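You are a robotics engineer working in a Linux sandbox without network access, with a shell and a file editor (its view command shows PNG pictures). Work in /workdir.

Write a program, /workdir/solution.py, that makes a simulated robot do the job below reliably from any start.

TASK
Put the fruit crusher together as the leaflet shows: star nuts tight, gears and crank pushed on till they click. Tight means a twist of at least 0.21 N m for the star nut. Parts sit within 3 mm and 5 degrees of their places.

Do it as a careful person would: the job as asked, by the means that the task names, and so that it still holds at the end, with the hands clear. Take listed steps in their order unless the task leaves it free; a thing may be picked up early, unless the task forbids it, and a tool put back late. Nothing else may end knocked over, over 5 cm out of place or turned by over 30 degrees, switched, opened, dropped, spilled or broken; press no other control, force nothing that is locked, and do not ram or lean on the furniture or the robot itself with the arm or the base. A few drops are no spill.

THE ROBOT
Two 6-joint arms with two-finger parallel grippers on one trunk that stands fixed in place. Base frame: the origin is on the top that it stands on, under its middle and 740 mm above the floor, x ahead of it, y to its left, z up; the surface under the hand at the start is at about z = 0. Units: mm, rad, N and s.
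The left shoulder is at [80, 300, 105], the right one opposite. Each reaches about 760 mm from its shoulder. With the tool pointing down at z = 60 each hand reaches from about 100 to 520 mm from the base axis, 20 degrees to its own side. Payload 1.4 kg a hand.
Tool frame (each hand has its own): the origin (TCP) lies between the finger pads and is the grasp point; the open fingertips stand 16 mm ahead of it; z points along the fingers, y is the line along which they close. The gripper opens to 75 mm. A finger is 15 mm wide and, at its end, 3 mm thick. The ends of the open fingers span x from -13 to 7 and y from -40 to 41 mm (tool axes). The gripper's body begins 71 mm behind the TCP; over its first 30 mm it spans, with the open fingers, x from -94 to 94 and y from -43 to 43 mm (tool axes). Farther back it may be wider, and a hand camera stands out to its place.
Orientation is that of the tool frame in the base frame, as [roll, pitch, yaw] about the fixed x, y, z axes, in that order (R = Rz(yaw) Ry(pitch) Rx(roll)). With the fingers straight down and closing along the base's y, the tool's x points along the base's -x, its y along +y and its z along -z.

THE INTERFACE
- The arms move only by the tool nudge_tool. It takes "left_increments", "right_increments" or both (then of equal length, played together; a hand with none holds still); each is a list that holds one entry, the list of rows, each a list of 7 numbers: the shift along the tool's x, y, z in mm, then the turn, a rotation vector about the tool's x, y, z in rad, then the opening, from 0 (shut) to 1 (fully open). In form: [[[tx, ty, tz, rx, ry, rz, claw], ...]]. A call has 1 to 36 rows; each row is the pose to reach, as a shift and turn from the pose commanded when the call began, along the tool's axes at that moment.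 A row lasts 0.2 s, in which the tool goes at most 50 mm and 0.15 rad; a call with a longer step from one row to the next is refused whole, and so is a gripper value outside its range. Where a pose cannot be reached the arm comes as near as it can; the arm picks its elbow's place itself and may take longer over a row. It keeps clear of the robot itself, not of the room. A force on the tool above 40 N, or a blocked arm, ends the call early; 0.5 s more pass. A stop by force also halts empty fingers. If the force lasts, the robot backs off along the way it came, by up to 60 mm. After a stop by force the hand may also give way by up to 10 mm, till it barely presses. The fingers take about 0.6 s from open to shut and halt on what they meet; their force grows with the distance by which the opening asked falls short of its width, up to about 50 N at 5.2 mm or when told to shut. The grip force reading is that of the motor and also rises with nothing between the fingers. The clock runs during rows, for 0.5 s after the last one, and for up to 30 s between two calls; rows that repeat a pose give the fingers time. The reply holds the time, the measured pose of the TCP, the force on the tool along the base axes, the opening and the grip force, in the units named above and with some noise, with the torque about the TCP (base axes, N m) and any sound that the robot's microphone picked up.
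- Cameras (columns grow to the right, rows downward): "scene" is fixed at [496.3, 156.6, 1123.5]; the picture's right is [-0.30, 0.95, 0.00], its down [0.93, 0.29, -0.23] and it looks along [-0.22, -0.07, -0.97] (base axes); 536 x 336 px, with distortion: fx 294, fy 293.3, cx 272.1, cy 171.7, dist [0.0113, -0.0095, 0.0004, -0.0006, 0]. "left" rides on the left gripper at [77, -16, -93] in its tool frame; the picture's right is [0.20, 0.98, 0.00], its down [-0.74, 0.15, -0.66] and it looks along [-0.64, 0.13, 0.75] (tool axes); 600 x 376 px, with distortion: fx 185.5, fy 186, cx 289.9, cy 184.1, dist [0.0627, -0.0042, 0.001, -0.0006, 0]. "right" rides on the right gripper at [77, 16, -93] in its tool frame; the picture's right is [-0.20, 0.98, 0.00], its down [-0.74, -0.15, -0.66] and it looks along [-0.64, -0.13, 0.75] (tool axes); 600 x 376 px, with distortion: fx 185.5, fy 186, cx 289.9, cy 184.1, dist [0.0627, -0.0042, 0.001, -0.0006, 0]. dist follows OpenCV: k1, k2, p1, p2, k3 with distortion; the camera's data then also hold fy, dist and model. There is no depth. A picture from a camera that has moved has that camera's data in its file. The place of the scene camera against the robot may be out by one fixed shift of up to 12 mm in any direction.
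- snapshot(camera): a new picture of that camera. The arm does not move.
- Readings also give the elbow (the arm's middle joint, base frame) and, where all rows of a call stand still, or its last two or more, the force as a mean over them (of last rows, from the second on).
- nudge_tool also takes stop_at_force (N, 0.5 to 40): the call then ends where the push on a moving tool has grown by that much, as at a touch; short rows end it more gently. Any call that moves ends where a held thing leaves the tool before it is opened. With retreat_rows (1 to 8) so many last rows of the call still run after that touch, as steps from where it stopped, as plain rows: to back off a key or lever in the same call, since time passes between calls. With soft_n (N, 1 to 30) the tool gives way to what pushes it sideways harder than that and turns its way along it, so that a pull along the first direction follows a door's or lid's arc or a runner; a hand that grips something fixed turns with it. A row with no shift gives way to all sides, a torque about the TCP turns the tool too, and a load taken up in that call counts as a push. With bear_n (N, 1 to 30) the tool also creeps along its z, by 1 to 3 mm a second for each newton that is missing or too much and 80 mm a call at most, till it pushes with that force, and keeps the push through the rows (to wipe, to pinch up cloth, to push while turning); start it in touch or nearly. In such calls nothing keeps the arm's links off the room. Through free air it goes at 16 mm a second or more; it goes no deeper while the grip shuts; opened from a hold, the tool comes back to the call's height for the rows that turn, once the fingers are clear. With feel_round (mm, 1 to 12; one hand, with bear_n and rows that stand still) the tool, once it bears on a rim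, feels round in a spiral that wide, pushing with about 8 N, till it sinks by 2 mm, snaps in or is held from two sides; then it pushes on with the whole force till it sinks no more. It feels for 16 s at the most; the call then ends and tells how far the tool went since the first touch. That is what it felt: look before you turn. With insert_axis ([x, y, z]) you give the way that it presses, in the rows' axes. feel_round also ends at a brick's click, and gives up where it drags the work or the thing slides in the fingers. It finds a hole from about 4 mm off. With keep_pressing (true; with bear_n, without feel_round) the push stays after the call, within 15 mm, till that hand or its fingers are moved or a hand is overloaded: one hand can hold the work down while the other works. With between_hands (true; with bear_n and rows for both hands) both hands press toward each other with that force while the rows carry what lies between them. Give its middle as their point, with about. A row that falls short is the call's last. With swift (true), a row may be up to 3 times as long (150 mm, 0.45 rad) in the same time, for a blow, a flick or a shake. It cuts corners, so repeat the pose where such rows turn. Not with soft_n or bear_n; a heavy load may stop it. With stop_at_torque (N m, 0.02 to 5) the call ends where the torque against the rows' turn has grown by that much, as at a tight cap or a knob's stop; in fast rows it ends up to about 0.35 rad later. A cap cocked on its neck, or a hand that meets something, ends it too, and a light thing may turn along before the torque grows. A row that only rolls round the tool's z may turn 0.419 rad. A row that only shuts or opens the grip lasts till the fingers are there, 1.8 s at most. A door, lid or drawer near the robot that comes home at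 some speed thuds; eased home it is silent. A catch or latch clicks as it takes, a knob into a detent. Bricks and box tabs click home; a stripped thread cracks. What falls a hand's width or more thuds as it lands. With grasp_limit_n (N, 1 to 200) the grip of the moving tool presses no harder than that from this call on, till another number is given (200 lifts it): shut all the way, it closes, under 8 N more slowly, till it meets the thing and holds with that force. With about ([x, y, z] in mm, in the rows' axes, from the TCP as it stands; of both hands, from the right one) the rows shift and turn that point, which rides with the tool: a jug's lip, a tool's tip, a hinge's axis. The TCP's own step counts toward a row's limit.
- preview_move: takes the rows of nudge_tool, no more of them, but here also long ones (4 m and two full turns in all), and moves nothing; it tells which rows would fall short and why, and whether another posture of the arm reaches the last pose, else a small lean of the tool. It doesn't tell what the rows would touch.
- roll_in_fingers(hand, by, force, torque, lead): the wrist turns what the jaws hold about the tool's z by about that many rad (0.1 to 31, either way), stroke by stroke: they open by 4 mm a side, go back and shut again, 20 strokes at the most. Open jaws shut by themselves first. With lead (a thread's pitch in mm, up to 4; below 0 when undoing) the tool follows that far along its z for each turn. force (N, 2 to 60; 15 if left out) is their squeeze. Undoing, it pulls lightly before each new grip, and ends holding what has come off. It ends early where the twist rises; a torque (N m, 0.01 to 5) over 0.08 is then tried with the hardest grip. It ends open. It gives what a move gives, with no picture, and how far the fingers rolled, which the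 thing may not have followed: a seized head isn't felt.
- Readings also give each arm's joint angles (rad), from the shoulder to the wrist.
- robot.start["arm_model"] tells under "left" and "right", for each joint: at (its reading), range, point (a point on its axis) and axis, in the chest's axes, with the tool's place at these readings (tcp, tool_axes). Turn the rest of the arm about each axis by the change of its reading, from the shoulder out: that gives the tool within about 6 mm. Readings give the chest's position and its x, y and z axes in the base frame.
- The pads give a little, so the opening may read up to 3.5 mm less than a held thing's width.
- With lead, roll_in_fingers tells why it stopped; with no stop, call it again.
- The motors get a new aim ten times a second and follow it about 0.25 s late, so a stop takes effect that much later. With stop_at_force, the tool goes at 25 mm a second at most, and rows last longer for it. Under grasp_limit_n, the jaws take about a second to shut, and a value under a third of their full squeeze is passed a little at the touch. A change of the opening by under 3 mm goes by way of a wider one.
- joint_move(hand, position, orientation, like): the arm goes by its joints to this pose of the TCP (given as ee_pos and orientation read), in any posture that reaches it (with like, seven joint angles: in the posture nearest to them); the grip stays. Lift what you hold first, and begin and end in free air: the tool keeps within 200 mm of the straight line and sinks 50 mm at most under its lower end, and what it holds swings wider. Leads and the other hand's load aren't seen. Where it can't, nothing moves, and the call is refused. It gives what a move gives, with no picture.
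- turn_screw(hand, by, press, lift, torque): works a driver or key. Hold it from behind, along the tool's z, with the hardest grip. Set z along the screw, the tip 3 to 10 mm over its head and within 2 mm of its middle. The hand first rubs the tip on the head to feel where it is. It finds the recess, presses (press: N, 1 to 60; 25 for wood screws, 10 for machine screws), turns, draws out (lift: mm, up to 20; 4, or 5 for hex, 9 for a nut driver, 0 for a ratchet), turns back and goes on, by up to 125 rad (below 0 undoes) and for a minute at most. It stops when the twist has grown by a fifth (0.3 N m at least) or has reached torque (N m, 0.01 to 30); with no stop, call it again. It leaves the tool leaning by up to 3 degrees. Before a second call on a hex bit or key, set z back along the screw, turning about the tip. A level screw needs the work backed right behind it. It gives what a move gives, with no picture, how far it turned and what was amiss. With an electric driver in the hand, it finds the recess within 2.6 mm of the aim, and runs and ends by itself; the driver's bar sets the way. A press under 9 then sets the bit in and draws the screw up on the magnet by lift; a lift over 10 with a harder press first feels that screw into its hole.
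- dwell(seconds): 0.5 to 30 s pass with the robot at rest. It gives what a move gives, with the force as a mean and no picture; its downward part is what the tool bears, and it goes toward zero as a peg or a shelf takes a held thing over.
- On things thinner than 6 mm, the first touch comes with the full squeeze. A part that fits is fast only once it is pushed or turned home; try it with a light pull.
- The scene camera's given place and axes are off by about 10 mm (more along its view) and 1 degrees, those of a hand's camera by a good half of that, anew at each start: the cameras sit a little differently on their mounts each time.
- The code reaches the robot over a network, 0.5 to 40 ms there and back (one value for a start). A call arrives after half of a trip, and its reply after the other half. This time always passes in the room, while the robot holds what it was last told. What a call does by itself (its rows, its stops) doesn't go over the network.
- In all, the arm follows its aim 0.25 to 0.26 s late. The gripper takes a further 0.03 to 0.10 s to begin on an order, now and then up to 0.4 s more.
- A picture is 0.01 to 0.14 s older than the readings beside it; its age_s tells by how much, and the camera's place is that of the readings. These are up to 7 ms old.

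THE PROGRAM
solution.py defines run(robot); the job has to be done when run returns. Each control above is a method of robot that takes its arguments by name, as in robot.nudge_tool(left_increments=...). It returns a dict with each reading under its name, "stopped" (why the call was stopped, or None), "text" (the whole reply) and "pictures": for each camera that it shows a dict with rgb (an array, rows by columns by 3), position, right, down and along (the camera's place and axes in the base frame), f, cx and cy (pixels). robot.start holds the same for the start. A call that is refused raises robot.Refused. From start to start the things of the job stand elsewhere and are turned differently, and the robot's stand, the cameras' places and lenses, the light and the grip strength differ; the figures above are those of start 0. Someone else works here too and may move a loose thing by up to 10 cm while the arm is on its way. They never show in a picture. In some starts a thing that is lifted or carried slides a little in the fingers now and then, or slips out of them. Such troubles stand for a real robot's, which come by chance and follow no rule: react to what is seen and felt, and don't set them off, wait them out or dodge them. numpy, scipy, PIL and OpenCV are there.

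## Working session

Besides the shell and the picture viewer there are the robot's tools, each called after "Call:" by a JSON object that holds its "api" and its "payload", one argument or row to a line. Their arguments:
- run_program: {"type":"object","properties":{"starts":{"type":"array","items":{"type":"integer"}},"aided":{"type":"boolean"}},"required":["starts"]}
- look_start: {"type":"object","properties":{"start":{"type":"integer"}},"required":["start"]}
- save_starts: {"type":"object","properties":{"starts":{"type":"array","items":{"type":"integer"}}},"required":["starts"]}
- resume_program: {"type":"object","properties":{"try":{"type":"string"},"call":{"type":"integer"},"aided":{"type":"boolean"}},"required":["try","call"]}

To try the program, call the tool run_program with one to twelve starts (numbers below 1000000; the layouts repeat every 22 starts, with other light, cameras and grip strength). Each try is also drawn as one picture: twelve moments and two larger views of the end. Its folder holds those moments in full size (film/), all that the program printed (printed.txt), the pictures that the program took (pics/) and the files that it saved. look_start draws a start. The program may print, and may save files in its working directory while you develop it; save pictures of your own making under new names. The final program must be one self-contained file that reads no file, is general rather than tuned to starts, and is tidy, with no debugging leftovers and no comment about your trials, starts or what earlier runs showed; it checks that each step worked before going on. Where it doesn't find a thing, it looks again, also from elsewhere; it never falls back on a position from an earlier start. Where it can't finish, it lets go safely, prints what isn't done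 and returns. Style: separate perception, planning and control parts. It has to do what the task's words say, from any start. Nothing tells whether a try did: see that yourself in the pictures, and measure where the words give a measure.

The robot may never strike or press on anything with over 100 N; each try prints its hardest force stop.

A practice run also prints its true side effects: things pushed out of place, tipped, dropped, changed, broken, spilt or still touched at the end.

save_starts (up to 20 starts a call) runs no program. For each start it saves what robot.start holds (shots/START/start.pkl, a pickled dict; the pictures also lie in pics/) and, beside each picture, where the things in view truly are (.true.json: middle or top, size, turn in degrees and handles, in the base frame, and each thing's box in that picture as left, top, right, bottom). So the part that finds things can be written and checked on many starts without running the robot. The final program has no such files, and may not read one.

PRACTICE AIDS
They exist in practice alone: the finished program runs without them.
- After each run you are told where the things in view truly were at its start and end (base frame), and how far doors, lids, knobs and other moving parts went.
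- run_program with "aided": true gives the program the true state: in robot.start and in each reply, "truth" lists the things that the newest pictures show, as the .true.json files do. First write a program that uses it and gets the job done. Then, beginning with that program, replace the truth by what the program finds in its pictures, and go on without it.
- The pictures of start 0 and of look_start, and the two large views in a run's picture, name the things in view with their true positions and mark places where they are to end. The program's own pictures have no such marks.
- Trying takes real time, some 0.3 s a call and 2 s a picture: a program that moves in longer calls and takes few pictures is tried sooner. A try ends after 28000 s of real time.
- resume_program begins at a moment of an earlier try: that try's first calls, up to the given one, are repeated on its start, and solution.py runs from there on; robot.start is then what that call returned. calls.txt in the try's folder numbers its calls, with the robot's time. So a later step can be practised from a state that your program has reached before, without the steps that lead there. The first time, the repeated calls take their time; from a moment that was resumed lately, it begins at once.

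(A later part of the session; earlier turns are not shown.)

```bash
cd /workdir; cat src/q_job.py src/p_scout.py src/o_mounting.py
```

```text
# ======================================================================
# The job
# ======================================================================

class Job:
    MOST_SETBACKS = 8

    def __init__(self, robot):
        self.robot, self.handler, self.seats = robot, Handler(robot), leaflet()
        self.world = self.handler.world
        self.parts = [self.world.add(seat.kind) for seat in self.seats]
        self.planner, self.scout = Planner(self.world), Scout(self.handler)

    def choose(self, seat):
        """The part for the seat, and its next carry."""
        used = [other.part for other in self.seats]
        spare = [part for part in self.parts if part.kind is seat.kind and part not in used]
        held = [part for part in spare if self.world.holder(part)]
        if not held:
            self.scout.find_again([part for part in self.parts if part in spare or part.newly_lost])
        options, trouble = [], Setback(f"the {seat.name} is nowhere to be seen")
        for part in held or [part for part in spare if part.known]:
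            try:
                options.append((self.planner.next_hop(part, seat), part))
            except Setback as setback:
                trouble = setback
        if not options:
            raise trouble
        return min(options, key=lambda option: option[0].cost)

    def advance(self, seat):
        """Does the next thing that the seat needs."""
        if not self.world.frame.known:
            self.scout.find_frame()
        if seat.part and seat.kind is NUT:
            return Tightening(self.handler, seat).run()
        if seat.part:
            return verify(self.handler, seat)
        hop, part = self.choose(seat)
        if not hop.hand.held:
            self.planner.tried.append((part, hop))
            return self.handler.take(hop, part)
        if hop.final:
            return fitting_for(seat)(self.handler, hop, seat).run()
        return self.handler.set_down(hop)

    def recover(self, setback):
        """Brings the belief in line with what went wrong, and gets the hands free."""
        print(setback)
        gone = [hand.held for hand in self.world.hands if hand.has_lost_part]
        for thing in gone + ([setback.thing] if isinstance(setback, Missing) else []):
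            thing.forget()
            for hand in self.world.hands:
                hand.held = None if hand.held is thing else hand.held
            for seat in self.seats:
                seat.part = None if seat.part is thing else seat.part
        for hand in self.world.hands:
            if sweep(hand.motors, PARKED) > 60:
                self.handler.back_off(hand)

    def persist(self, step, is_done):
        """Repeats a step till its end is reached or too much has gone wrong; tells which."""
        setbacks = 0
        for _ in range(4 * self.MOST_SETBACKS):
            try:
                if not is_done() and setbacks < self.MOST_SETBACKS:
                    step()
            except (Setback, self.robot.Refused) as setback:
                setbacks += 1
                with contextlib.suppress(Setback, self.robot.Refused):
                    self.recover(setback)
        return is_done()

    def withdraw(self):
        """Lays down what a hand still holds, and takes the hands away."""
        for hand in sorted(self.world.hands, key=lambda hand: not hand.held):
            if hand.held:
                self.handler.set_down(self.planner.way_to_put_down(hand.held))
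            self.handler.park(hand)

    def run(self):
        hands = self.world.hands
        if self.persist(self.scout.survey, lambda: self.scout.has_surveyed):
            for seat in self.seats:
                if not self.persist(functools.partial(self.advance, seat), lambda: seat.done):
                    break
        self.persist(self.withdraw, lambda: all(not hand.held and sweep(hand.motors, PARKED) <= 60 for hand in hands))
        undone = [seat.name for seat in self.seats if not seat.done]
        print("Not done: " + ", ".join(undone) if undone else "The fruit crusher is put together.")


def run(robot):
    Job(robot).run()
# ======================================================================
# Control IV: searching the work area
# ======================================================================

class Scout:
    """Moves the cameras about till things are found."""

    MOST_VIEWS, FIRST_SWEEP = 20, 7

    def __init__(self, handler):
        self.handler, self.world, self.eyes, self.has_surveyed = handler, handler.world, handler.eyes, False

    def look_from(self, hand, motors):
        self.handler.park(self.world.other(hand))
        self.handler.go(hand, motors)
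        picture = self.handler.look(hand)
        self.eyes.follow(picture, self.world.board)
        return picture

    def look_further(self, finder, hints):
        view = most_telling_view(self.world, *finder.wishes(hints), [picture.pose for picture in finder.album])
        if not view:
            raise Setback("there is no place to look from")
        finder.add(self.look_from(*view))

    def search(self, finder, things, hints):
        """Goes on looking till the things are known, or there is little hope."""
        finder.study()
        for _ in range(self.MOST_VIEWS):
            if not all(thing.known for thing in things):
                self.look_further(finder, hints)
                finder.study()
        finder.settle(forced=True)

    def find_again(self, things):
        if not all(thing.known for thing in things):
            with Finder(self.eyes) as finder:
                self.search(finder, things, finder.hints(self.eyes.overview()))
        for thing in things:
            thing.newly_lost = False

    def find_frame(self):
        """The scene camera shows where the frame stands; if not, the hands' cameras seek it."""
        for hand in self.world.hands:
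            self.handler.park(hand)
        finder, picture, frame = Finder(self.eyes), self.eyes.overview(), self.world.frame
        guesses = [guess for spot, area in finder.patches(picture, ["green"], 70.0)[:2] if area > FRAME.patch_area[0]
                   for guess in finder.guesses_at([picture], FRAME, spot) if guess.sightings]
        best = max(guesses, key=lambda guess: guess.sightings[picture].score, default=None)
        if best and best.sightings[picture].seen:
            frame.put(None, best.pose, LYING_FLAT)
            self.eyes.accept(picture, frame, FRAME.shape, best.sightings[picture])
        self.find_again([frame])
        if not frame.known:
            raise Setback("the frame is nowhere to be seen")

    def find_board(self):
        """The frame stands on the board."""
        board, picture = self.world.board, self.eyes.overview()
        board.put(None, moved(board.pose, (self.world.frame.middle - board.middle) * Y), spread((8, 8, 0.05), (0.02, 0.02, 1)))
        self.eyes.gauge_light(picture)
        self.eyes.follow(picture, board, board.about_middle(spread((25, 25, 0.01), (0.01, 0.01, 2))), 1.0)

    def calibrate(self, finder, hand):
        """Learns from the frame how an arm and its camera truly stand."""
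        frame = self.world.frame
        self.handler.arms[hand].set_gap(FULL_GAP)
        self.eyes.find_own_fingers(hand, self.eyes.picture(hand))
        for side in ((-0.3, hand.side, 1.2), (-1, 0.2 * hand.side, 1.5), (0.2, 0.5 * hand.side, 1.5)):
            space = Space(self.world, hand, other_arm=False, floor=self.world.unseen_height)
            motors = view_for(space, frame, frame.middle, (200, 260), lambda views: 3 * np.arccos(views @ unit(side)))
            if motors is not None:
                finder.add(self.look_from(hand, motors))

    def survey(self):
        """Finds the frame, the board and all the parts."""
        self.find_frame()
        self.find_board()
        with Finder(self.eyes) as finder:
            hints = finder.hints(self.eyes.overview())
            for hand in self.world.hands:
                self.calibrate(finder, hand)
            for _ in range(self.FIRST_SWEEP):
                self.look_further(finder, hints)
            self.search(finder, self.world.things, hints)
        self.has_surveyed = True
# ======================================================================
# Control III: bringing a part onto its seat
# ======================================================================

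class Fitting:
    """Brings the part that a hand holds onto its seat."""

    BITE, HOME, RINGS = 4.0, 2.5, ((1.3, 4), (2.4, 7))

    def __init__(self, handler, hop, seat):
        self.handler, self.seat, self.play, self.world = handler, seat, hop.drop_play, handler.world
        self.hand, self.arm, self.part, self.frame = hop.hand, handler.arms[hop.hand], hop.hand.held, self.world.frame
        self.goal, self.aside = inverse(self.frame.pose) @ hop.target, np.zeros(3)
        self.spare = (self.goal - seat.local)[:3, 3] @ seat.outward

    @property
    def outward(self):
        return self.frame.pose[:3, :3] @ self.seat.outward

    @property
    def local(self):
        return inverse(self.frame.pose) @ self.part.pose

    @property
    def out(self):
        """How far the part still has to go."""
        return (self.local - self.seat.local)[:3, 3] @ self.seat.outward

    def target(self, out):
        """The part's pose when it is that far out of its seat."""
        return self.frame.pose @ moved(self.goal, (out - self.spare) * self.seat.outward + self.aside)

    def tool(self, out):
        return self.target(out) @ inverse(self.part.local)

    def path(self):
        """Poses that the tool is going to pass."""
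        return [self.tool(self.spare), self.tool(self.spare) @ shift(z=-BACK_OFF)]

    def push(self, out, force, step):
        self.arm.press(self.arm.straight(self.tool(out), step), -force * self.outward, self.part.local[:3, 3])

    def poise(self, out):
        self.arm.line(self.tool(out + 1), 6)
        self.arm.settle(self.tool(out), 0.6, 3, self.part.local[:3, 3], self.outward)

    def wiggle(self, out):
        """Rocks the part about its way in, and rubs it round on the rim that it has met."""
        phases, middle = np.linspace(0, 2 * PI, 17)[1:], self.target(out)[:3, 3]
        angles = 1.4 / self.part.shape.radius * np.sin(phases)
        rubs = np.minimum(3 * np.sin(phases / 2), 2)[:, None] * np.c_[np.cos(2 * phases), np.sin(2 * phases)]
        across = axes_pose(self.outward, X)[:3, :2]
        tools = [moved(turned(self.tool(out), angle * self.outward, middle), across @ rub) for angle, rub in zip(angles, rubs)]
        self.arm.press(self.arm.joints_for(tools), -self.outward, self.part.local[:3, 3])

    def align(self, doubt):
        """Hovers before the seat, and learns from both hands' cameras how the part lies to it."""
        self.aside = np.zeros(3)
        self.arm.line(self.tool(self.seat.travel + HOVER + 2), 6)
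        self.arm.make_aim_sure()
        self.world.belief.loosen(self.part, self.part.about_middle(spread(1.2, 0)) + self.hand.grip_slack(doubt, 2 * doubt))
        self.handler.watch(self.hand, self.part)
        self.handler.witness(self.hand, self.part, self.part.pose[:3, 3], self.arm.joints_for(self.path()))

    def enter(self):
        """Tells whether the part got past the rim of its seat."""
        inside = self.seat.travel - self.BITE
        self.poise(self.seat.travel + HOVER - 1)
        self.push(inside - 4, 1, 2)
        if self.out > inside:
            self.wiggle(inside - 4)
        return self.out < inside

    def bring_home(self):
        """Tells whether the part went all the way."""
        for force in (2, 6):
            self.push(self.spare - 2, force * (self.spare < 1), 5)
            if self.spare + self.HOME < self.out < self.seat.travel - self.BITE:
                self.wiggle(max(self.out - 6, self.spare - 2))
            self.arm.relax()
            if self.out < self.spare + self.HOME:
                return True
        return False

    def mount(self):
        """Tries spot by spot, in rings round where the way in seems to be; a small part is then taken anew."""
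        across = axes_pose(self.seat.outward, X)[:3, :2]
        for doubt, (radius, count) in zip((1, 3), self.RINGS):
            self.align(doubt)
            for offset in [np.zeros(2), *circle(radius, count)]:
                self.aside = across @ offset
                if self.enter() and self.bring_home():
                    return
            self.world.belief.loosen(self.frame, self.frame.about_middle(spread((0.5, 0.5, 0), (0, 0, 0.2))))
        self.arm.line(self.tool(self.seat.travel + 20), 6)
        self.hand.grip = replace(self.hand.grip, mounts=not self.part.kind.small)
        raise Setback(f"the {self.seat.name} does not go on")

    def release(self, out=0.0):
        seated = self.frame.pose @ moved(self.seat.nearest(self.local), out * self.seat.outward)
        self.part.put(self.frame, seated, spread(1.5, 1.5))
        self.seat.part = self.part
        self.handler.let_go(self.hand, self.play)

    def run(self):
        self.handler.carry(self.hand, self.target(self.seat.travel + 20))
        self.mount()
        self.release()


class DishFitting(Fitting):
    """The dish has room all round, so nothing guides it: it is steered all the way down."""

    def enter(self):
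        self.poise(self.seat.travel + HOVER)
        self.arm.line(self.tool(self.spare + 20), 12)
        self.poise(self.spare + 4)
        return True


class ClickFitting(Fitting):
    """A gear or the crank is pushed along its shaft till it clicks."""

    BITE, RINGS = 7.5, ((2.5, 4), (4.0, 7))

    def bring_home(self):
        sounds = len(self.handler.sounds)
        self.push(0, 1, 3)
        if self.out > 5:
            self.wiggle(0)
        for force in (4, 7, 10, 14):
            if self.out < 7 and not self.handler.has_clicked(sounds):
                self.arm.press([self.hand.motors], -force * self.outward, self.part.local[:3, 3], begin=0.6)
                self.world.belief.loosen(self.frame, self.frame.about_middle(spread((0.03, 0.1, 0), (0, 0, 0.03))) * force ** 2)
        self.arm.relax()
        return self.handler.has_clicked(sounds)


class NutFitting(Fitting):
    """A star nut is turned on the top of its stud till its thread has caught."""

    def __init__(self, handler, hop, seat):
        super().__init__(handler, hop, seat)
        self.angle = first_turn(self.world, self.hand, hop.target, seat.travel)
        self.start = self.goal = self.goal @ rot_z(self.angle)

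    def turning(self, out, step):
        angles = np.linspace(0, self.angle, int(self.angle / step) + 2)
        return self.target(out) @ rot_z(-angles) @ inverse(self.part.local)

    def path(self):
        turning = self.turning(self.seat.travel, 0.4)
        return [*turning, turning[-1] @ shift(z=-BACK_OFF)]

    def enter(self):
        self.poise(self.seat.travel + HOVER - 1)
        self.push(self.seat.travel - 2, 2, 2)
        path = self.arm.joints_for(self.turning(self.seat.travel - 2, 0.09)[1:])
        self.arm.press(path, -2 * self.outward, self.part.local[:3, 3], begin=1.0)
        self.arm.relax()
        return True

    def bring_home(self):
        """Tells whether the nut stands a light pull."""
        before = self.out
        self.arm.line(moved(self.hand.tool.pose, 7 * self.outward), 2.5)
        caught = self.out < before + 3
        if caught:
            self.arm.relax()
        return caught

    def release(self):
        super().release(self.seat.travel - 1)


class Tightening:
    """Runs a nut that has caught its thread down the stud, stroke by stroke, and tightens it.

    On the way down the grip is so light that the pads slip before the thread takes harm.
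    """

    SQUEEZE, SEATED, TIGHT, TORQUE = 3.0, 0.3, 0.5, 0.7

    def __init__(self, handler, seat):
        self.handler, self.seat, self.nut, self.frame = handler, seat, seat.part, handler.world.frame
        self.stroke = best_stroke(handler.world, seat)
        self.hand, self.arm, self.rise = self.stroke.hand, handler.arms[self.stroke.hand], 0.0

    @property
    def out(self):
        return float(np.clip((self.nut.local - self.seat.local)[2, 3], 0, self.seat.travel))

    @property
    def twist(self):
        """The torque with which the nut holds against the hand, with the joints' friction."""
        lever = (self.hand.tool.pose[:3, 3] - self.nut.middle) / 1000
        return (self.arm.torque + np.cross(lever, self.arm.force))[2]

    def tool(self, share=1.0):
        """The tool's pose when it has made that share of the stroke."""
        return self.frame.pose @ self.seat.local @ shift(z=self.out) @ rot_z(-share * self.stroke.angle) @ self.stroke.tool

    def aims(self, shares):
        return self.arm.lead(self.arm.joints_for([moved(self.tool(share), self.rise * Z) for share in shares]))

    def strokes(self, count):
        """Ends with the fingers still shut, and tells whether all went through."""
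        shares = np.linspace(0, 1, int(self.stroke.angle / 0.33) + 2)
        back, forth = self.aims(shares[-2::-1]), self.aims(shares[1:])
        wide, narrow = (NUT_WIDTH + 2 * STROKE_PLAY) / FULL_GAP, (NUT_WIDTH - self.SQUEEZE) / FULL_GAP
        aims = [self.arm.aim] + (back + back[-1:] * 2 + forth + forth[-1:] * 2) * count
        openings = ([wide] * (len(back) + 2) + [narrow] * (len(forth) + 2)) * count
        if self.arm.play(aims[:-1], openings, swift=True)["stopped"]:
            return False
        if not NUT_WIDTH - self.SQUEEZE + 0.7 < self.hand.gap < NUT_WIDTH + 2:
            raise Setback(f"the fingers closed to {self.hand.gap:.0f} mm on the star nut")
        angle = count * self.stroke.angle
        self.nut.local = self.nut.local @ shift(z=-min(PITCH * angle / (2 * PI), self.out)) @ rot_z(-angle)
        self.handler.world.belief.loosen(self.nut, spread((0, 0, 0.3), (0, 0, 4)))
        self.rise = np.clip(self.rise + 0.6 * (self.tool() - self.hand.tool.pose)[2, 3], -5, 5)
        return True

    def regain(self, share):
        """Opens the fingers and brings them to that share of the stroke."""
        self.arm.set_gap(NUT_WIDTH + 2 * STROKE_PLAY)
        self.arm.make_aim_sure()
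        self.arm.line(self.tool(share))
        self.arm.settle(self.tool(share))

    def wrench(self):
        """Twists the nut with the hardest grip and a set torque; tells whether it held against that."""
        self.regain(0.2)
        self.arm.set_gap(0)
        for _ in range(3):
            onward = turned(self.hand.tool.pose, -0.01 * Z, self.nut.middle)
            self.arm.press(self.arm.joints_for([onward]), np.zeros(3), np.zeros(3), -1000 * self.TORQUE * Z)
            if self.twist > self.TIGHT:
                self.arm.relax()
                return True
        self.regain(1.0)
        return False

    def run(self):
        self.handler.reach(self.hand, self.nut, self.tool, NUT_WIDTH + 2 * STROKE_PLAY)
        count = 2 if self.stroke.angle > 60 * DEG else 3
        for _ in range(int(1.8 * self.seat.travel / PITCH * 2 * PI / self.stroke.angle / count)):
            if not self.strokes(count):
                self.regain(1.0)
            elif (self.twist > self.SEATED or self.out == 0) and self.wrench():
                break
        else:
            raise Setback("the star nut does not get tight")
        self.handler.let_go(self.hand, STROKE_PLAY)
        self.handler.watch(self.hand, self.nut)
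        if self.out > 3.5:
            raise Setback(f"the star nut is stiff {self.out:.0f} mm above its seat")
        self.seat.done = True


def verify(handler, seat):
    """Looks at a part that was let go on its seat, from the side too if there is any doubt.

    That a gear or the crank has clicked tells more about its place than a picture does.
    """
    part = seat.part
    hand = min(handler.world.hands, key=lambda hand: norm(hand.tool.pose[:3, 3] - part.middle))
    sightings = [handler.sight(hand, part)]
    if sightings[0].score < SURE_FIT or sightings[0].share < 0.3 or not seat.holds(part.local):
        sightings.append(handler.witness(hand, part, part.middle))
    if all(sighting.absent for sighting in sightings):
        raise Missing(part, "is not on its seat")
    if not (handler.has_clicked() if seat.clicks else seat.holds(part.local)):
        seat.part = None
        raise Setback(f"the {seat.name} does not sit right")
    seat.done = True


def fitting_for(seat):
    return ClickFitting if seat.clicks else {DISH: DishFitting, NUT: NutFitting}.get(seat.kind, Fitting)
```

```bash
cd /workdir; cat src/n_handling.py src/m_arms.py
```

```text
# ======================================================================
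# Control II: looking, taking, carrying and putting down
# ======================================================================

class Missing(Setback):
    """A thing is not where it was believed to be."""

    def __init__(self, thing, message):
        super().__init__(f"the {thing.kind.name} {message}")
        self.thing = thing


class Handler:
    def __init__(self, robot):
        self.robot, self.world, self.sounds = robot, World(), []
        self.arms = {hand: Arm(robot, hand, self.read) for hand in self.world.hands}
        self.eyes = Eyes(robot, self.world)

    def read(self, reply):
        self.sounds += re.findall("snap|click|pop", str(reply.get("heard")))
        for arm in self.arms.values():
            arm.read(reply)

    def has_clicked(self, since=0):
        """Whether a part was heard to click home after so many sounds, and not to come off again."""
        return len(self.sounds) > since and self.sounds[-1] != "pop"

    def go(self, hand, motors, gap=SHUT):
        """Moves through free air; empty fingers go to the gap on the way."""
        arm = self.arms[hand]
        if not np.isfinite(motors).all():
            raise Setback(f"the {hand.name} arm cannot reach that far")
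        space = Space(self.world, hand, floor=self.world.unseen_height)
        stops = space.route(hand.motors, motors, hand.gap if hand.held else max(gap, hand.gap), hand.held)
        arm.travel(stops, arm.opening if hand.held else min(gap / FULL_GAP, 1.0))

    def park(self, hand):
        if sweep(hand.motors, PARKED) > 60:
            self.go(hand, PARKED)

    def look(self, hand):
        """Takes a picture and learns from it where the frame is."""
        picture, frame = self.eyes.picture(hand), self.world.frame
        if frame.known and not self.eyes.follow(picture, frame).seen:
            sighting = self.eyes.follow(picture, frame, frame.about_middle(spread((4, 4, 0.1), (0.1, 0.1, 2))))
            if sighting.absent and sighting.length > 700:
                raise Missing(frame, "is not where it was")
        for thing in self.world.things:
            if thing.kind is HOPPER and thing.parent is frame and frame.known:
                self.eyes.follow(picture, thing)
        return picture

    def sight(self, hand, part):
        """Takes a picture with the hand's camera and learns from it where the part is."""
        if self.world.holder(part):
            slack = self.world.holder(part).grip_slack(5, 14)
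        else:
            slack = part.about_middle(spread(4, 4) if part.parent else spread((7, 7, 1), (3, 3, 12)))
        picture = self.look(hand)
        self.eyes.check_loose_things(picture, but=part)
        return self.eyes.follow(picture, part, slack)

    def witness(self, hand, part, point, path=()):
        """Lets the other hand look at a point of the part, from the side, and out of the way of the hand's path."""
        other, own_view = self.world.other(hand), unit(hand.camera.pose[:3, 3] - point)
        space = Space(self.world, other, floor=self.world.unseen_height)
        space.add(body for motors in path for body in hand.bodies(motors))
        distances = 100 + part.shape.radius * 0.7, 300
        motors = view_for(space, part, point, distances, lambda views: 4 * (views @ own_view) ** 2)
        if motors is None:
            return Sighting(np.eye(4))
        self.go(other, motors)
        return self.sight(other, part)

    def watch(self, hand, part):
        """Makes sure that a part is still where it was, and learns more closely where that is."""
        if hand.held is part:
            if hand.has_lost_part:
                raise Missing(part, "has left the fingers")
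            self.world.belief.loosen(part, hand.grip_slack(0.4, 1))
            if self.sight(hand, part).absent and not self.witness(hand, part, part.middle).seen and hand.grip.mounts:
                hand.grip = replace(hand.grip, mounts=False)
                raise Setback(f"it cannot be seen how the {part.kind.name} sits in the fingers")
        else:
            sighting = self.sight(hand, part)
            if sighting.absent or not sighting.seen and not part.parent and sighting.length > 60:
                raise Missing(part, "is not where it was")

    def check_steady(self, part, before, millimetres, degrees):
        """Plans no longer hold if the part lies too far from where it lay before, in its parent's axes."""
        distance, angle = difference(before @ shift(*part.shape.middle), part.local @ shift(*part.shape.middle))
        if distance > millimetres or angle > degrees * DEG:
            raise Setback(f"the {part.kind.name} lies {distance:.0f} mm and {angle / DEG:.0f} degrees from where it did")

    def reach(self, hand, part, tool, gap):
        """Brings the fingers, open to the gap, round the part; tool() tells where that is by the latest picture."""
        arm, planned = self.arms[hand], part.local
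        self.park(self.world.other(hand))
        self.go(hand, hand.motors_for(hand.eased(tool() @ shift(z=-BACK_OFF))), gap)
        self.watch(hand, part)
        if not part.parent:
            self.check_steady(part, planned, 6, 12)
        poised = hand.eased(tool() @ shift(z=4 - BACK_OFF))
        if arm.settle(poised, 2.5, 2, free=poised[:3, 2]) > 5:
            raise Setback(f"the {hand.name} hand does not get in line with the {part.kind.name}")
        arm.line(tool() @ shift(z=-12))
        self.watch(hand, part)
        arm.line(tool(), 5)
        if arm.settle(tool()) > 4:
            raise Setback(f"the {hand.name} hand does not get round the {part.kind.name}")

    def take(self, hop, part):
        """Grips the part and lifts it."""
        hand, arm = hop.hand, self.arms[hop.hand]
        slant = inverse(part.pose) @ hop.source
        self.reach(hand, part, lambda: part.pose @ slant @ hop.grip.tool, hop.grip.width + 2 * hop.pick_play)
        arm.set_gap(0)
        if not max(hop.grip.width - 5, 1) < hand.gap < hop.grip.width + 3:
            message = f"left a gap of {hand.gap:.0f} mm between the fingers"
            raise Setback(f"the {part.kind.name} {message}") if part.parent else Missing(part, message)
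        symmetry = min(part.kind.symmetries, key=lambda symmetry: difference(symmetry, slant)[1])
        x, _, z, _, pitch, _ = to_twist(inverse(hand.tool.pose) @ part.pose @ symmetry @ hop.grip.tool)
        part.put(hand.tool, hand.tool.pose @ shift(x, 0, z) @ rot_y(pitch) @ inverse(hop.grip.tool), spread(0.3, 0.5))
        hand.held, hand.grip, hand.gripped_gap = part, hop.grip, hand.gap
        self.world.belief.loosen(part, hand.grip_slack(1.2, 2.5))
        arm.line(moved(hand.tool.pose, hop.way_out))
        self.watch(hand, part)

    def carry(self, hand, target):
        """Brings what the hand holds to a pose in free air."""
        part, gripped = hand.held, hand.held.local
        self.park(self.world.other(hand))
        self.go(hand, hand.motors_for(hand.eased(target @ inverse(gripped))))
        self.watch(hand, part)
        self.check_steady(part, gripped, 3 + part.shape.radius / 20, 6)

    def let_go(self, hand, play):
        """Opens the fingers a little and draws them back."""
        arm, hand.held = self.arms[hand], None
        arm.set_gap(hand.gap + 2 + 2 * play)
        arm.line(hand.tool.pose @ shift(z=-BACK_OFF), 8)

    def set_down(self, hop):
        """Leaves the part on the board, to take it up in another way."""
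        hand, arm, part = hop.hand, self.arms[hop.hand], hop.hand.held
        self.carry(hand, moved(hop.target, LIFT * Z))
        arm.line(moved(hop.target, 6 * Z) @ inverse(part.local), 8)
        arm.line(moved(hop.target, -3 * Z) @ inverse(part.local), 3)
        arm.relax()
        part.put(None, part.kind.at_rest(part.pose, BOARD_TOP), spread((3, 3, 0.5), (1.5, 1.5, 8)))
        self.let_go(hand, hop.drop_play)
        if self.sight(hand, part).score < SURE_FIT:
            part.forget()

    def back_off(self, hand):
        """Gets a hand out of whatever it may be touching."""
        arm = self.arms[hand]
        arm.relax()
        if not hand.held and arm.opening * FULL_GAP < hand.gap:
            arm.set_gap(hand.gap + 10)
        if Space(self.world, hand).free(hand.motors[None], hand.gap, hand.held)[0] < 12:
            way = moved(hand.tool.pose, 25 * Z) if hand.held else hand.tool.pose @ shift(z=-25)
            if hand.room(hand.motors_for(way)) > -0.02:
                arm.line(way, 8)
# ======================================================================
# Control I: moving the soft arms
# ======================================================================

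STIFFNESS = np.array([80, 80, 80, 10, 10, 10]) * 1e3
FRICTION_LAG = np.array([4.5, 12, 9, 7, 7.5, 6.5]) * 1e-3
OWN_DROOP = np.array([0, -2.5, 0, 0, 0, 0]) * 1e-3


def motor_angles(reply, hand):
    """The joint readings, refined by the finer reading of the tool's place."""
    angles = np.array(reply[hand.name + "_joint angles"])[[0, 1, 3, 4, 5, 6]]
    jacobian = tool_jacobian(hand.side, angles)[:3]
    miss = np.array(reply[hand.name + "_ee_pos"]) - forward(hand.side, angles)[:3, 3]
    return angles + jacobian.T @ np.linalg.solve(jacobian @ jacobian.T + 1e5 * np.eye(3), miss)


class Arm:
    """Commands one arm. The aim is what its joints are told; they trail it by their friction and their load."""

    def __init__(self, robot, hand, on_reply):
        self.robot, self.hand, self.on_reply = robot, hand, on_reply
        self.direction, self.trim, self.opening = np.zeros(6), np.zeros(6), 1.0
        self.read(robot.start)
        self.aim, self.aim_is_sure = hand.motors, False

    def read(self, reply):
        self.hand.read(motor_angles(reply, self.hand), self.direction)
        self.hand.gap = reply[self.hand.name + "_finger_gap"]
        self.force, self.torque = (np.array(reply[self.hand.name + key]) for key in ("_wrist_force", "_ft_torque"))

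    def make_aim_sure(self):
        """After a stop the robot sets the aim by itself; this sets it to a known one. Needs free air."""
        if not self.aim_is_sure:
            aim = np.clip(self.hand.motors, JOINT_LOW + 0.02, JOINT_HIGH - 0.02)
            tool = forward(self.hand.side, aim)
            self.on_reply(self.robot.joint_move(
                hand=self.hand.name, position=tool[:3, 3].tolist(),
                orientation=Rotation.from_matrix(tool[:3, :3]).as_euler("xyz").tolist()))
            self.aim, self.aim_is_sure = aim, True

    def play(self, aims, openings=None, **options):
        """Runs through the aims, with the fingers' opening for each if given; returns the last reply."""
        side, pace = self.hand.side, 2.8 if "swift" in options else 1.0
        stops, rows = [self.aim, *np.clip(aims, JOINT_LOW + 0.005, JOINT_HIGH - 0.005)], []
        for last, aim, opening in zip(stops, stops[1:], openings or itertools.repeat(self.opening)):
            stride = np.divide(difference(forward(side, last), forward(side, aim)), (44, 0.13)).max()
            rows += [np.append(row, opening) for row in np.linspace(last, aim, int(stride / pace) + 2)[1:]]
        while True:
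            rows = np.array(rows)
            twists = np.array([to_twist(t) for t in inverse(forward(side, self.aim)) @ forward(side, rows[:36, :6])])
            count = (np.maximum.accumulate(np.linalg.norm(twists[:, 3:], axis=1)) < 2.6).sum()
            increments = {self.hand.name + "_increments": [np.c_[twists[:count], rows[:count, 6]].tolist()]}
            reply = self.robot.nudge_tool(**increments, **options)
            self.on_reply(reply)
            self.aim, self.opening, rows = rows[count - 1, :6], float(rows[count - 1, 6]), rows[count:]
            if reply["stopped"] or "out of reach" in reply["text"]:
                self.aim, self.aim_is_sure, rows = self.hand.motors, False, []
            if not len(rows):
                return reply

    def give(self, motors, force, point, torque=(0, 0, 0)):
        """How far the aim must lie beyond the joints for the hand to press with a force at a point, and a torque."""
        wrench = np.r_[force, np.cross(point, force) + torque]
        return wrench @ adjoint(self.hand.base) @ joint_screws(self.hand.side, motors + self.hand.errors) / STIFFNESS

    def unloaded(self, motors):
        """The aim at which the joints rest at these angles with no pull on them."""
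        held = self.hand.held
        if not held:
            return motors + OWN_DROOP
        middle = apply(self.hand.tool_at(motors) @ held.local, held.shape.middle)
        return motors + OWN_DROOP + self.give(motors, held.kind.weight * Z, middle)

    def lead(self, path):
        """The aims that draw the joints along the path against their friction.

        What settling has just found to be needed beyond that is kept for each joint till it turns round.
        """
        aims, last, trim, self.trim = [], self.hand.motors.copy(), self.trim, np.zeros(6)
        for motors in path:
            moving = np.abs(motors - last) > 0.002
            direction = np.where(moving, np.sign(motors - last), self.direction)
            trim, last, self.direction = trim * (direction == self.direction), np.where(moving, motors, last), direction
            aims.append(self.unloaded(motors) + FRICTION_LAG * direction + trim)
        return aims

    def glide(self, path, openings=None):
        """Follows the path through free air."""
        aims = self.lead(path)
        if self.play(aims + aims[-1:], openings and openings + openings[-1:])["stopped"]:
            raise Setback(f"the {self.hand.name} arm was stopped on its way")

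    def travel(self, stops, opening):
        """Goes through the stops by its joints, easing into the last; the fingers move once it is well on its way."""
        self.make_aim_sure()
        path, self.trim = [self.hand.motors], np.zeros(6)
        for stop in stops:
            path += list(np.linspace(path[-1], stop, int(sweep(path[-1], stop) / (40 if self.hand.held else 55)) + 2)[1:])
        path = path[1:-1] + [path[-2] + share * (path[-1] - path[-2]) for share in (0.7, 0.92, 1.0)]
        waiting = min(3, len(path) - 1)
        self.glide(path, [self.opening] * waiting + [opening] * (len(path) - waiting))

    def joints_for(self, tools):
        path = self.hand.motors_for(np.array([self.hand.eased(tool) for tool in tools]))
        if not ((path > JOINT_LOW - 0.02) & (path < JOINT_HIGH + 0.02)).all():
            raise Setback(f"the {self.hand.name} arm cannot reach that far")
        return path

    def straight(self, tool, step):
        """Joint angles along the straight line from where the tool is to this pose."""
        start = self.hand.tool.pose
        distance, angle = difference(start, tool)
        count = int(max(distance / step, angle / 0.08)) + 1
        return self.joints_for([between(start, tool, (k + 1) / count) for k in range(count)])

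    def line(self, tool, step=10.0):
        self.glide(self.straight(tool, step))

    def press(self, path, force, point, torque=(0, 0, 0), begin=0.0):
        """Follows the path while a force at a point, given in the tool's axes, builds up from a share of it."""
        count = int((1 - begin) * norm(force) / 4) + 1
        path = list(path) + [path[-1]] * max(count - len(path), 0)
        shares = np.minimum(begin + (1 - begin) * np.arange(1, len(path) + 1) / count, 1)
        aims = [aim + share * self.give(motors, force, apply(self.hand.tool_at(motors), point), torque)
                for aim, motors, share in zip(self.lead(path), path, shares)]
        if self.play(aims + aims[-1:])["stopped"]:
            raise Setback(f"the {self.hand.name} arm was stopped while it pressed")

    def relax(self):
        """Eases the aim back to where the joints are, so that the hand presses on nothing."""
        aim, self.trim = self.unloaded(self.hand.motors), np.zeros(6)
        self.play(np.linspace(self.aim, aim, int(sweep(self.aim, aim) / 15) + 2)[1:])

    def settle(self, tool, tolerance=1.2, tries=4, point=(0, 0, 10), free=np.zeros(3)):
        """Corrects until the point, given in the tool's axes, is within the tolerance, but for the free direction.

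        Returns by how much it still misses.
        """
        for count in range(tries + 1):
            miss = apply(tool, point) - apply(self.hand.tool.pose, point)
            aside = miss - 0.8 * free * (miss @ free)
            if count == tries or norm(aside) < tolerance and difference(tool, self.hand.tool.pose)[1] < 0.8 * DEG:
                lag = self.aim - self.unloaded(self.hand.motors) - FRICTION_LAG * self.direction
                self.trim = np.clip(lag, -FRICTION_LAG, FRICTION_LAG) * (norm(aside) < 2 * tolerance)
                return norm(aside)
            wanted = self.straight(moved(tool, aside - miss), np.inf)[-1]
            error, rest = wanted - self.hand.motors, self.unloaded(wanted)
            moving, onward = np.abs(error) > 0.0018, np.sign(error) == self.direction
            self.direction = np.where(moving, np.sign(error), self.direction)
            aim = np.where(moving, np.where(onward, self.aim + error, rest + FRICTION_LAG * self.direction), self.aim)
            slack = FRICTION_LAG * [2, 2, 2, 4, 4, 4] + (0.0 if self.aim_is_sure else 0.02)
            self.play([np.clip(aim, rest - slack, rest + slack)] * 2)

    def set_gap(self, gap, **options):
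        self.opening = float(np.clip(gap / FULL_GAP, 0, 1))
        self.play([self.aim] * 2, **options)
```

```bash
cd /workdir; cat dev/s5.py dev/par.sh dev/xfull.py dev/harness.py
```

```text
from al import *
verbose=len(sys.argv)>2
for n in sys.argv[1].split(','):
    J,F,truth=album(n if '_' in n else f'019_start{n}');ALL=[];AD=[]
    class L(list):
        def append(s,g): ALL.append(g);list.append(s,g)
    NP=[0];pu=F.pursue;F.pursue=lambda *a:(NP.append(1),pu(*a))
    F.challenged=[];F.guesses=L();ad=F.adopt;F.adopt=lambda g:(AD.append(g),ad(g));t0=time.time();F.study();got=[];relate(J,truth)
    print('== start',n,f'{time.time()-t0:.0f}s',len(NP),'pursuits',len(ALL),'guesses; least true support',min(g.support for g in AD).round(2))
    for th in J.parts:
        if th.known:
            ok,v,t=verdict(th,truth);got+=[id(t)]*ok
            if not ok or norm(th.middle-t['mid'])>3.5 or verbose: print('  ok ' if ok else '  BAD',th.kind.name,th.middle.round(),v)
    for t in truth:
        if id(t) not in got:
            print('  MISSED',t['name'],t['centre'],t['tilt'])
            for g in sorted([g for g in ALL if norm(g.middle-t['mid'])<g.shape.radius+10],key=lambda g:-g.support)[:2]: print('     ',g.kind.name,f'{g.support:.2f}',g.is_seen_from_two_sides,verdict(g,truth)[1],say(g))
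    for g in ALL:
        ok,v,t=verdict(g,truth)
        if verbose or not ok and g.support>.2 and (norm(g.middle-t['mid'])>t['kind'].shape.radius): print('   g',g.kind.name,g.middle.round(),f'{g.support:.2f}',v,say(g))
#!/bin/bash
# par.sh script args... : one process per argument, two at a time
export OMP_NUM_THREADS=1 OPENBLAS_NUM_THREADS=1
s=$1; shift; rm -f /tmp/par_*.txt
printf '%s\n' "$@" | xargs -P2 -I{} sh -c "timeout 280 python $s {} > /tmp/par_{}.txt 2>&1"
for a in "$@"; do cat /tmp/par_$a.txt; done
def main(robot):
    Job.MOST_SETBACKS = 4; JOB[0] = Job(robot); JOB[0].run()
run = guarded(main)


# ---------------------------------------------------------------- development harness
import pickle, time, traceback, os
np.set_printoptions(precision=1, suppress=True, linewidth=200)
LOGF = None
def log(*a):
    global LOGF
    if LOGF is None: LOGF = open('log.txt', 'w')
    print(f'{CLOCK[0]:6.1f}', *a, file=LOGF, flush=True)
LIMIT = [2600, 4500]; T0 = time.time(); CLOCK = [0.0]; COUNT = {'calls': 0, 'pics': 0}; TRUTH = [None]
class Spy:
    def __init__(s, robot): s.robot = robot; s.start = robot.start; s.Refused = robot.Refused; s.f = open('replies.pkl', 'wb'); pickle.dump(('start', {}, robot.start), s.f); s.last = robot.start
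    def __getattr__(s, name):
        def call(**kw):
            if CLOCK[0] > LIMIT[0] or time.time() - T0 > LIMIT[1]: raise SystemError('time cap')
            r = getattr(s.robot, name)(**kw); COUNT['calls'] += 1
            if name == 'snapshot': COUNT['pics'] += 1; TRUTH[0] = r.get('truth'); SEEN.append(TRUTH[0] or [])
            else: s.last = r
            CLOCK[0] = r.get('clock', CLOCK[0])
            keep = dict(r)
            if 'pictures' in r: keep['pictures'] = {k: dict(p, rgb=cv2.imencode('.png', p['rgb'], [cv2.IMWRITE_PNG_COMPRESSION, 1])[1]) for k, p in r['pictures'].items()}
            pickle.dump((name, kw, keep), s.f); s.f.flush()
            odd = [l for l in r['text'].split('\n') if not l.startswith(('clock', 'left', 'right', 'chest', 'taken'))]
            if odd or r['stopped']: log(f"   #{COUNT['calls']} {name}:", r['stopped'], *odd)
            return r
        return call
def tw(a, b): return to_twist(inverse(a) @ b) * [1, 1, 1, 1 / DEG, 1 / DEG, 1 / DEG]
def overlay(picture, shape, placed, covers, name, text):
    c = Contour(picture, shape, placed, covers, 1200)
    mid = c.pixels.mean(0) if len(c.pixels) else picture.size / 2
    half = int(np.clip(1.25 * np.abs(c.pixels - mid).max() if len(c.pixels) else 200, 30, 200)); sc = 160 / half
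    M = np.array([[sc, 0, 160 - sc * mid[0]], [0, sc, 160 - sc * mid[1]]])
    im = cv2.warpAffine(((picture.image / 255).clip(0, 1) ** .65 * 255).astype(np.uint8)[:, :, ::-1].copy(), M, (320, 320), flags=cv2.INTER_CUBIC)
    for p in c.pixels @ M[:, :2].T + M[:, 2]: cv2.circle(im, (int(p[0] + .5), int(p[1] + .5)), 0, (255, 255, 0), -1)
    cv2.putText(im, text, (3, 14), 0, .45, (0, 255, 255), 1); os.makedirs('ov', exist_ok=True); cv2.imwrite(f'ov/{name}.jpg', im)
_follow = Eyes.follow; _sight = Eyes.sight; SIGHTS = []
def sight(self, *a, **k): SIGHTS.append(_sight(self, *a, **k)); return SIGHTS[-1]
def follow(self, picture, thing, *a, **k):
    m = shift(*thing.shape.middle); e = thing.pose @ m; cam = picture.pose; SIGHTS.clear(); s = _follow(self, picture, thing, *a, **k)
    if s.length > 0:
        n = thing.kind.name.split()[-1]; d = cam @ s.placed @ m; who = [h.name[0] for h in self.world.hands if h.camera is picture.camera]
        log(f"   p{COUNT['pics']}{''.join(who)} {n} e{s.edges:.2f} t{s.tint:.2f} sh{s.share:.2f} len{s.length:.0f} d", d[:3, 3] - e[:3, 3], rotation_vector(d @ inverse(e)) / DEG, '' if s is SIGHTS[0] else f'WIDE from {SIGHTS[0].score:.2f}', '' if s.seen else 'UNSEEN')
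        if thing.kind is not FRAME or s.score < .5 or COUNT['pics'] < 12: overlay(picture, thing.shape, s.placed, self.covers(picture, thing), f"{COUNT['pics']:03d}_{n}", f"p{COUNT['pics']} {n} {s.edges:.2f} {s.tint:.2f}")
    return s
Eyes.sight = sight; Eyes.follow = follow
KN = {'pulp dish': DISH, 'bearing': BEARING, 'long-shafted roller': WHITE_ROLLER, 'short-shafted roller': BLACK_ROLLER, 'hopper': HOPPER, 'star nut': NUT, 'white gear': WHITE_GEAR, 'black gear': BLACK_GEAR, 'crank': CRANK}
def pose_from_truth(t):
    n = t['name']; k = KN[n]; c = t['centre']; yaw = t['yaw'] * DEG; tilt = t['tilt']; R = rot_z(yaw)
    if 'roller' in n: R = R @ rot_x(-PI / 2)
    elif n in ('pulp dish', 'hopper'): R = R @ rot_z(-PI / 2)
    elif n == 'crank': R = R @ (rot_y(14 * DEG) if tilt < 45 else rot_x(PI / 2))
    elif n == 'bearing' and tilt > 45: R = R @ (rot_y(PI / 2) if t['foot_top_z'][1] - t['foot_top_z'][0] < 21 else rot_x(PI / 2))
    elif n == 'star nut': R = R @ rot_x(tilt * DEG) @ rot_z(.19)
    elif 'gear' in n: R = rot_y(tilt * DEG * (1 if c[0] > 330 else -1)) @ R
    return moved(R, np.array(c) - apply(R, k.shape.middle))
def truth_near(thing):
    c = [t for t in TRUTH[0] or [] if KN.get(t['name']) is thing.kind]
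    if not c: return None
    t = min(c, key=lambda t: norm(t['centre'] - thing.middle)); f = [x['centre'] for x in TRUTH[0] if x['name'] == 'crusher frame']
    return (np.array(t['centre']) - (f[0] if f else 0) + ([0, 0, 58] if f else 0), t['yaw'], t['tilt'])
def put_truth(p, t):
    T = pose_from_truth(t); flat = t['tilt'] in (0, 90, 180)
    p.put(None, T, spread((1.5, 1.5, .3 if flat else 1.5), (.3, .3, 3) if flat else 4))
def truth_start(J, truth):
    W = J.world; tr = {t['name']: t for t in truth}; F = tr['crusher frame']['centre']
    W.board.put(None, shift(*tr['crusher board']['centre'][:2], 12), spread((2, 2, .01), (.01, .01, .2))); W.frame.put(None, shift(F[0], F[1], 12), spread((.3, .3, .05), (.03, .03, .1)))
    for t in truth:
        if t['name'] in KN: put_truth([p for p in J.parts if p.kind is KN[t['name']] and not p.known][0], t)
    for p in J.parts:
        if not p.known: p.put(None, shift(500, -600 + 60 * J.parts.index(p), 0), spread(1, 1))
    J.scout.has_surveyed = True
def short_trace():
    import sys; t, e, tb = sys.exc_info(); return ' > '.join(f'{f.name}:{f.lineno}' for f in traceback.extract_tb(tb)[1:]) + f' {t.__name__} {e}'
def guarded(main):
    def run(robot):
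        t0 = time.process_time()
        try: main(Spy(robot))
        except Exception: print(short_trace()); log(traceback.format_exc())
        print(f"clock {CLOCK[0]:.0f} cpu {time.process_time() - t0:.0f}", COUNT)
    return run
# ---- checkpoints for resume_program
def _statics():
    S = {}
    for n, v in list(globals().items()):
        if isinstance(v, (type, Kind, Shape)): S[n] = v
        if isinstance(v, Kind):
            S[n + '.shape'] = v.shape
            for i, g in enumerate(v.grips): S[f'{n}.g{i}'] = g
    return S
def save_state(name, robot, obj):
    ids = {id(v): n for n, v in _statics().items()}; ids[id(robot)] = 'robot'
    class P(pickle.Pickler):
        def persistent_id(s, o): return ids.get(id(o))
    with open(f'state_{name}.pkl', 'wb') as f: P(f).dump(obj)
    log('STATE', name, 'call', COUNT['calls'])
def load_state(path, robot):
    S = _statics(); S['robot'] = robot
    class U(pickle.Unpickler):
        def persistent_load(s, n): return S[n]
    obj = U(open(path, 'rb')).load()
    if hasattr(type(robot.robot), 'sync'): robot.robot.sync(obj[0] if isinstance(obj, tuple) else obj)
    return obj
def traced(cls, names, say):
    for n in names:
        def make(f, n):
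            def g(self, *a, **k):
                r = f(self, *a, **k); log(f' {n}', *[x for x in a if isinstance(x, (int, float))], *say(self)); return r
            return g
        if n in vars(cls): setattr(cls, n, make(vars(cls)[n], n))
def fit_say(F):
    r = F.handler.robot.last; n = F.hand.name
    return (inverse(F.frame.pose) @ F.part.pose)[:3, 3] - F.seat.local[:3, 3], rotation_vector(inverse(F.frame.pose) @ F.part.pose @ inverse(F.goal)) / DEG, 'F', np.array(r[n + '_wrist_force']), 'gap', F.hand.gap, truth_near(F.part)
for c in [v for v in list(globals().values()) if isinstance(v, type) and issubclass(v, Fitting)]: traced(c, 'align poise push wiggle bring_home'.split(), fit_say)
traced(Tightening, 'strokes wrench'.split(), lambda T: (f'out {T.out:.1f} twist {T.twist:.2f} gap {T.hand.gap} rise {T.rise:.1f} angle {T.stroke.angle / DEG:.0f} F', T.arm.force, (inverse(T.tool()) @ T.hand.tool.pose)[:3, 3]))
_choose = Job.choose; _recover = Job.recover; _take = Handler.take; _settle = Arm.settle; _advance = Job.advance
def choose(J, seat):
    hop, part = _choose(J, seat); T = hop.target @ hop.grip.tool
    log('==', seat.name, hop.hand.name, 'held' if hop.hand.held else 'lies', part.middle, 'grip', hop.grip.tool[:3, 2], hop.grip.tool[:3, 3], 'final' if hop.final else 'rest', T[:3, 3], T[:3, 2], round(hop.cost, 1), f'cpu{time.process_time():.0f}'); return hop, part
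def recover(J, e): log('!! SETBACK', e, short_trace()); _recover(J, e)
def take(H, hop, part): _take(H, hop, part); log(' took gap', hop.hand.gap, 'inhand', tw(inverse(hop.grip.tool), part.local), truth_near(part))
def settle(A, *a, **k):
    n = COUNT['calls']; m = _settle(A, *a, **k); log(f'   settle {m:.1f} in', COUNT['calls'] - n); return m
def advance(J, seat):
    had = seat.part; _advance(J, seat); i = J.seats.index(seat)
    if seat.done: log('DONE', i, seat.name, tw(seat.nearest(seat.part.local), seat.part.local), truth_near(seat.part), frame_truth()); save_state(i, J.robot, J)
    elif seat.part and not had and seat.kind is NUT: save_state(f'{i}n', J.robot, J)
def frame_truth(): return [(t['centre'][:2], t['yaw']) for t in TRUTH[0] or [] if t['name'] == 'crusher frame']
SEEN = []
def all_truth(robot):
    out = []
    for T in SEEN[::-1] + [robot.start.get('truth') or []]:
        for t in T:
            if not any(u['name'] == t['name'] and (t['name'] not in ('bearing', 'star nut') or np.allclose(u['centre'], t['centre'], atol=5)) for u in out): out.append(t)
    return out
def survey_log(S):
    W = S.world; tr = all_truth(S.handler.robot); F = [t['centre'] for t in tr if t['name'] == 'crusher frame']; d = (np.array(F[0]) - W.frame.middle) * [1, 1, 0] if F else np.zeros(3)
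    for th in W.things:
        c = [t for t in tr if KN.get(t['name']) is th.kind or t['name'] == 'crusher ' + th.kind.name]; o = ''
        if c:
            t = min(c, key=lambda t: norm(t['centre'] - th.middle)); o = th.middle + d - t['centre']
            if t['name'] in KN: o = o, round(th.kind.angle_between(pose_from_truth(t), th.pose) / DEG), t['tilt']
        log('SURVEY' + ' ODD' * (isinstance(o, tuple) and (norm(o[0]) > 12 or o[1] > 20)), th.kind.name, th.known, th.middle, th.pose[2, :3], o)
Job.choose = choose; Job.recover = recover; Handler.take = take; Arm.settle = settle; Job.advance = advance
JOB = [None]
_persist = Job.persist; SKIP = [True]
def persist(J, step, is_done):
    ok = _persist(J, step, is_done); seat = getattr(step, 'args', [None])[0]
    if not ok and seat is not None:
        print('GAVE UP', J.seats.index(seat), seat.name); log('GAVE UP', seat.name)
        if SKIP[0] and J.seats.index(seat) >= 8 and _persist(J, J.withdraw, lambda: all(not h.held for h in J.world.hands)): return True
    return ok
Job.persist = persist
_survey = Scout.survey; _further = Scout.look_further; _again = Scout.find_again; _adopt = Finder.adopt
def survey(S):
    _survey(S); survey_log(S); print(f"survey {CLOCK[0]:.0f}s pics {COUNT['pics']} cpu {time.process_time():.0f} unknown", [t.kind.name for t in S.world.things if not t.known]); save_state('s', S.handler.robot, JOB[0])
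def look_further(S, F, hints):
    _further(S, F, hints); p = F.album[-1]; p.number = COUNT['pics']
    log('view', p.pose[:3, 3], p.pose[:3, 2], f'cpu{time.process_time():.0f}', [t.kind.name for t in S.world.things if not t.known] if F.studied else '', [(g.kind.name, g.middle.round().tolist(), round(g.support, 2)) for g in sorted(F.guesses, key=lambda g: -g.support)[:4]])
def adopt(F, g):
    th = F.missing(g.kind)[0]; _adopt(F, g); log('adopt', g.kind.name, g.middle, g.pose[2, :3], round(g.support, 2), len(g.sightings), truth_near(th))
Scout.survey = survey; Scout.look_further = look_further; Finder.adopt = adopt
_forget = Thing.forget; _ends = Eyes.tell_ends_apart
def forget(th): log('FORGET', th.kind.name, th.middle, traceback.extract_stack()[-2].name); _forget(th)
def ends(E, th, s):
    z = th.pose[:3, 2].copy(); _ends(E, th, s)
    if z @ th.pose[:3, 2] < 0: log('FLIP', th.kind.name, th.pose[:3, 2], round(th.votes, 2))
Thing.forget = forget; Eyes.tell_ends_apart = ends
```

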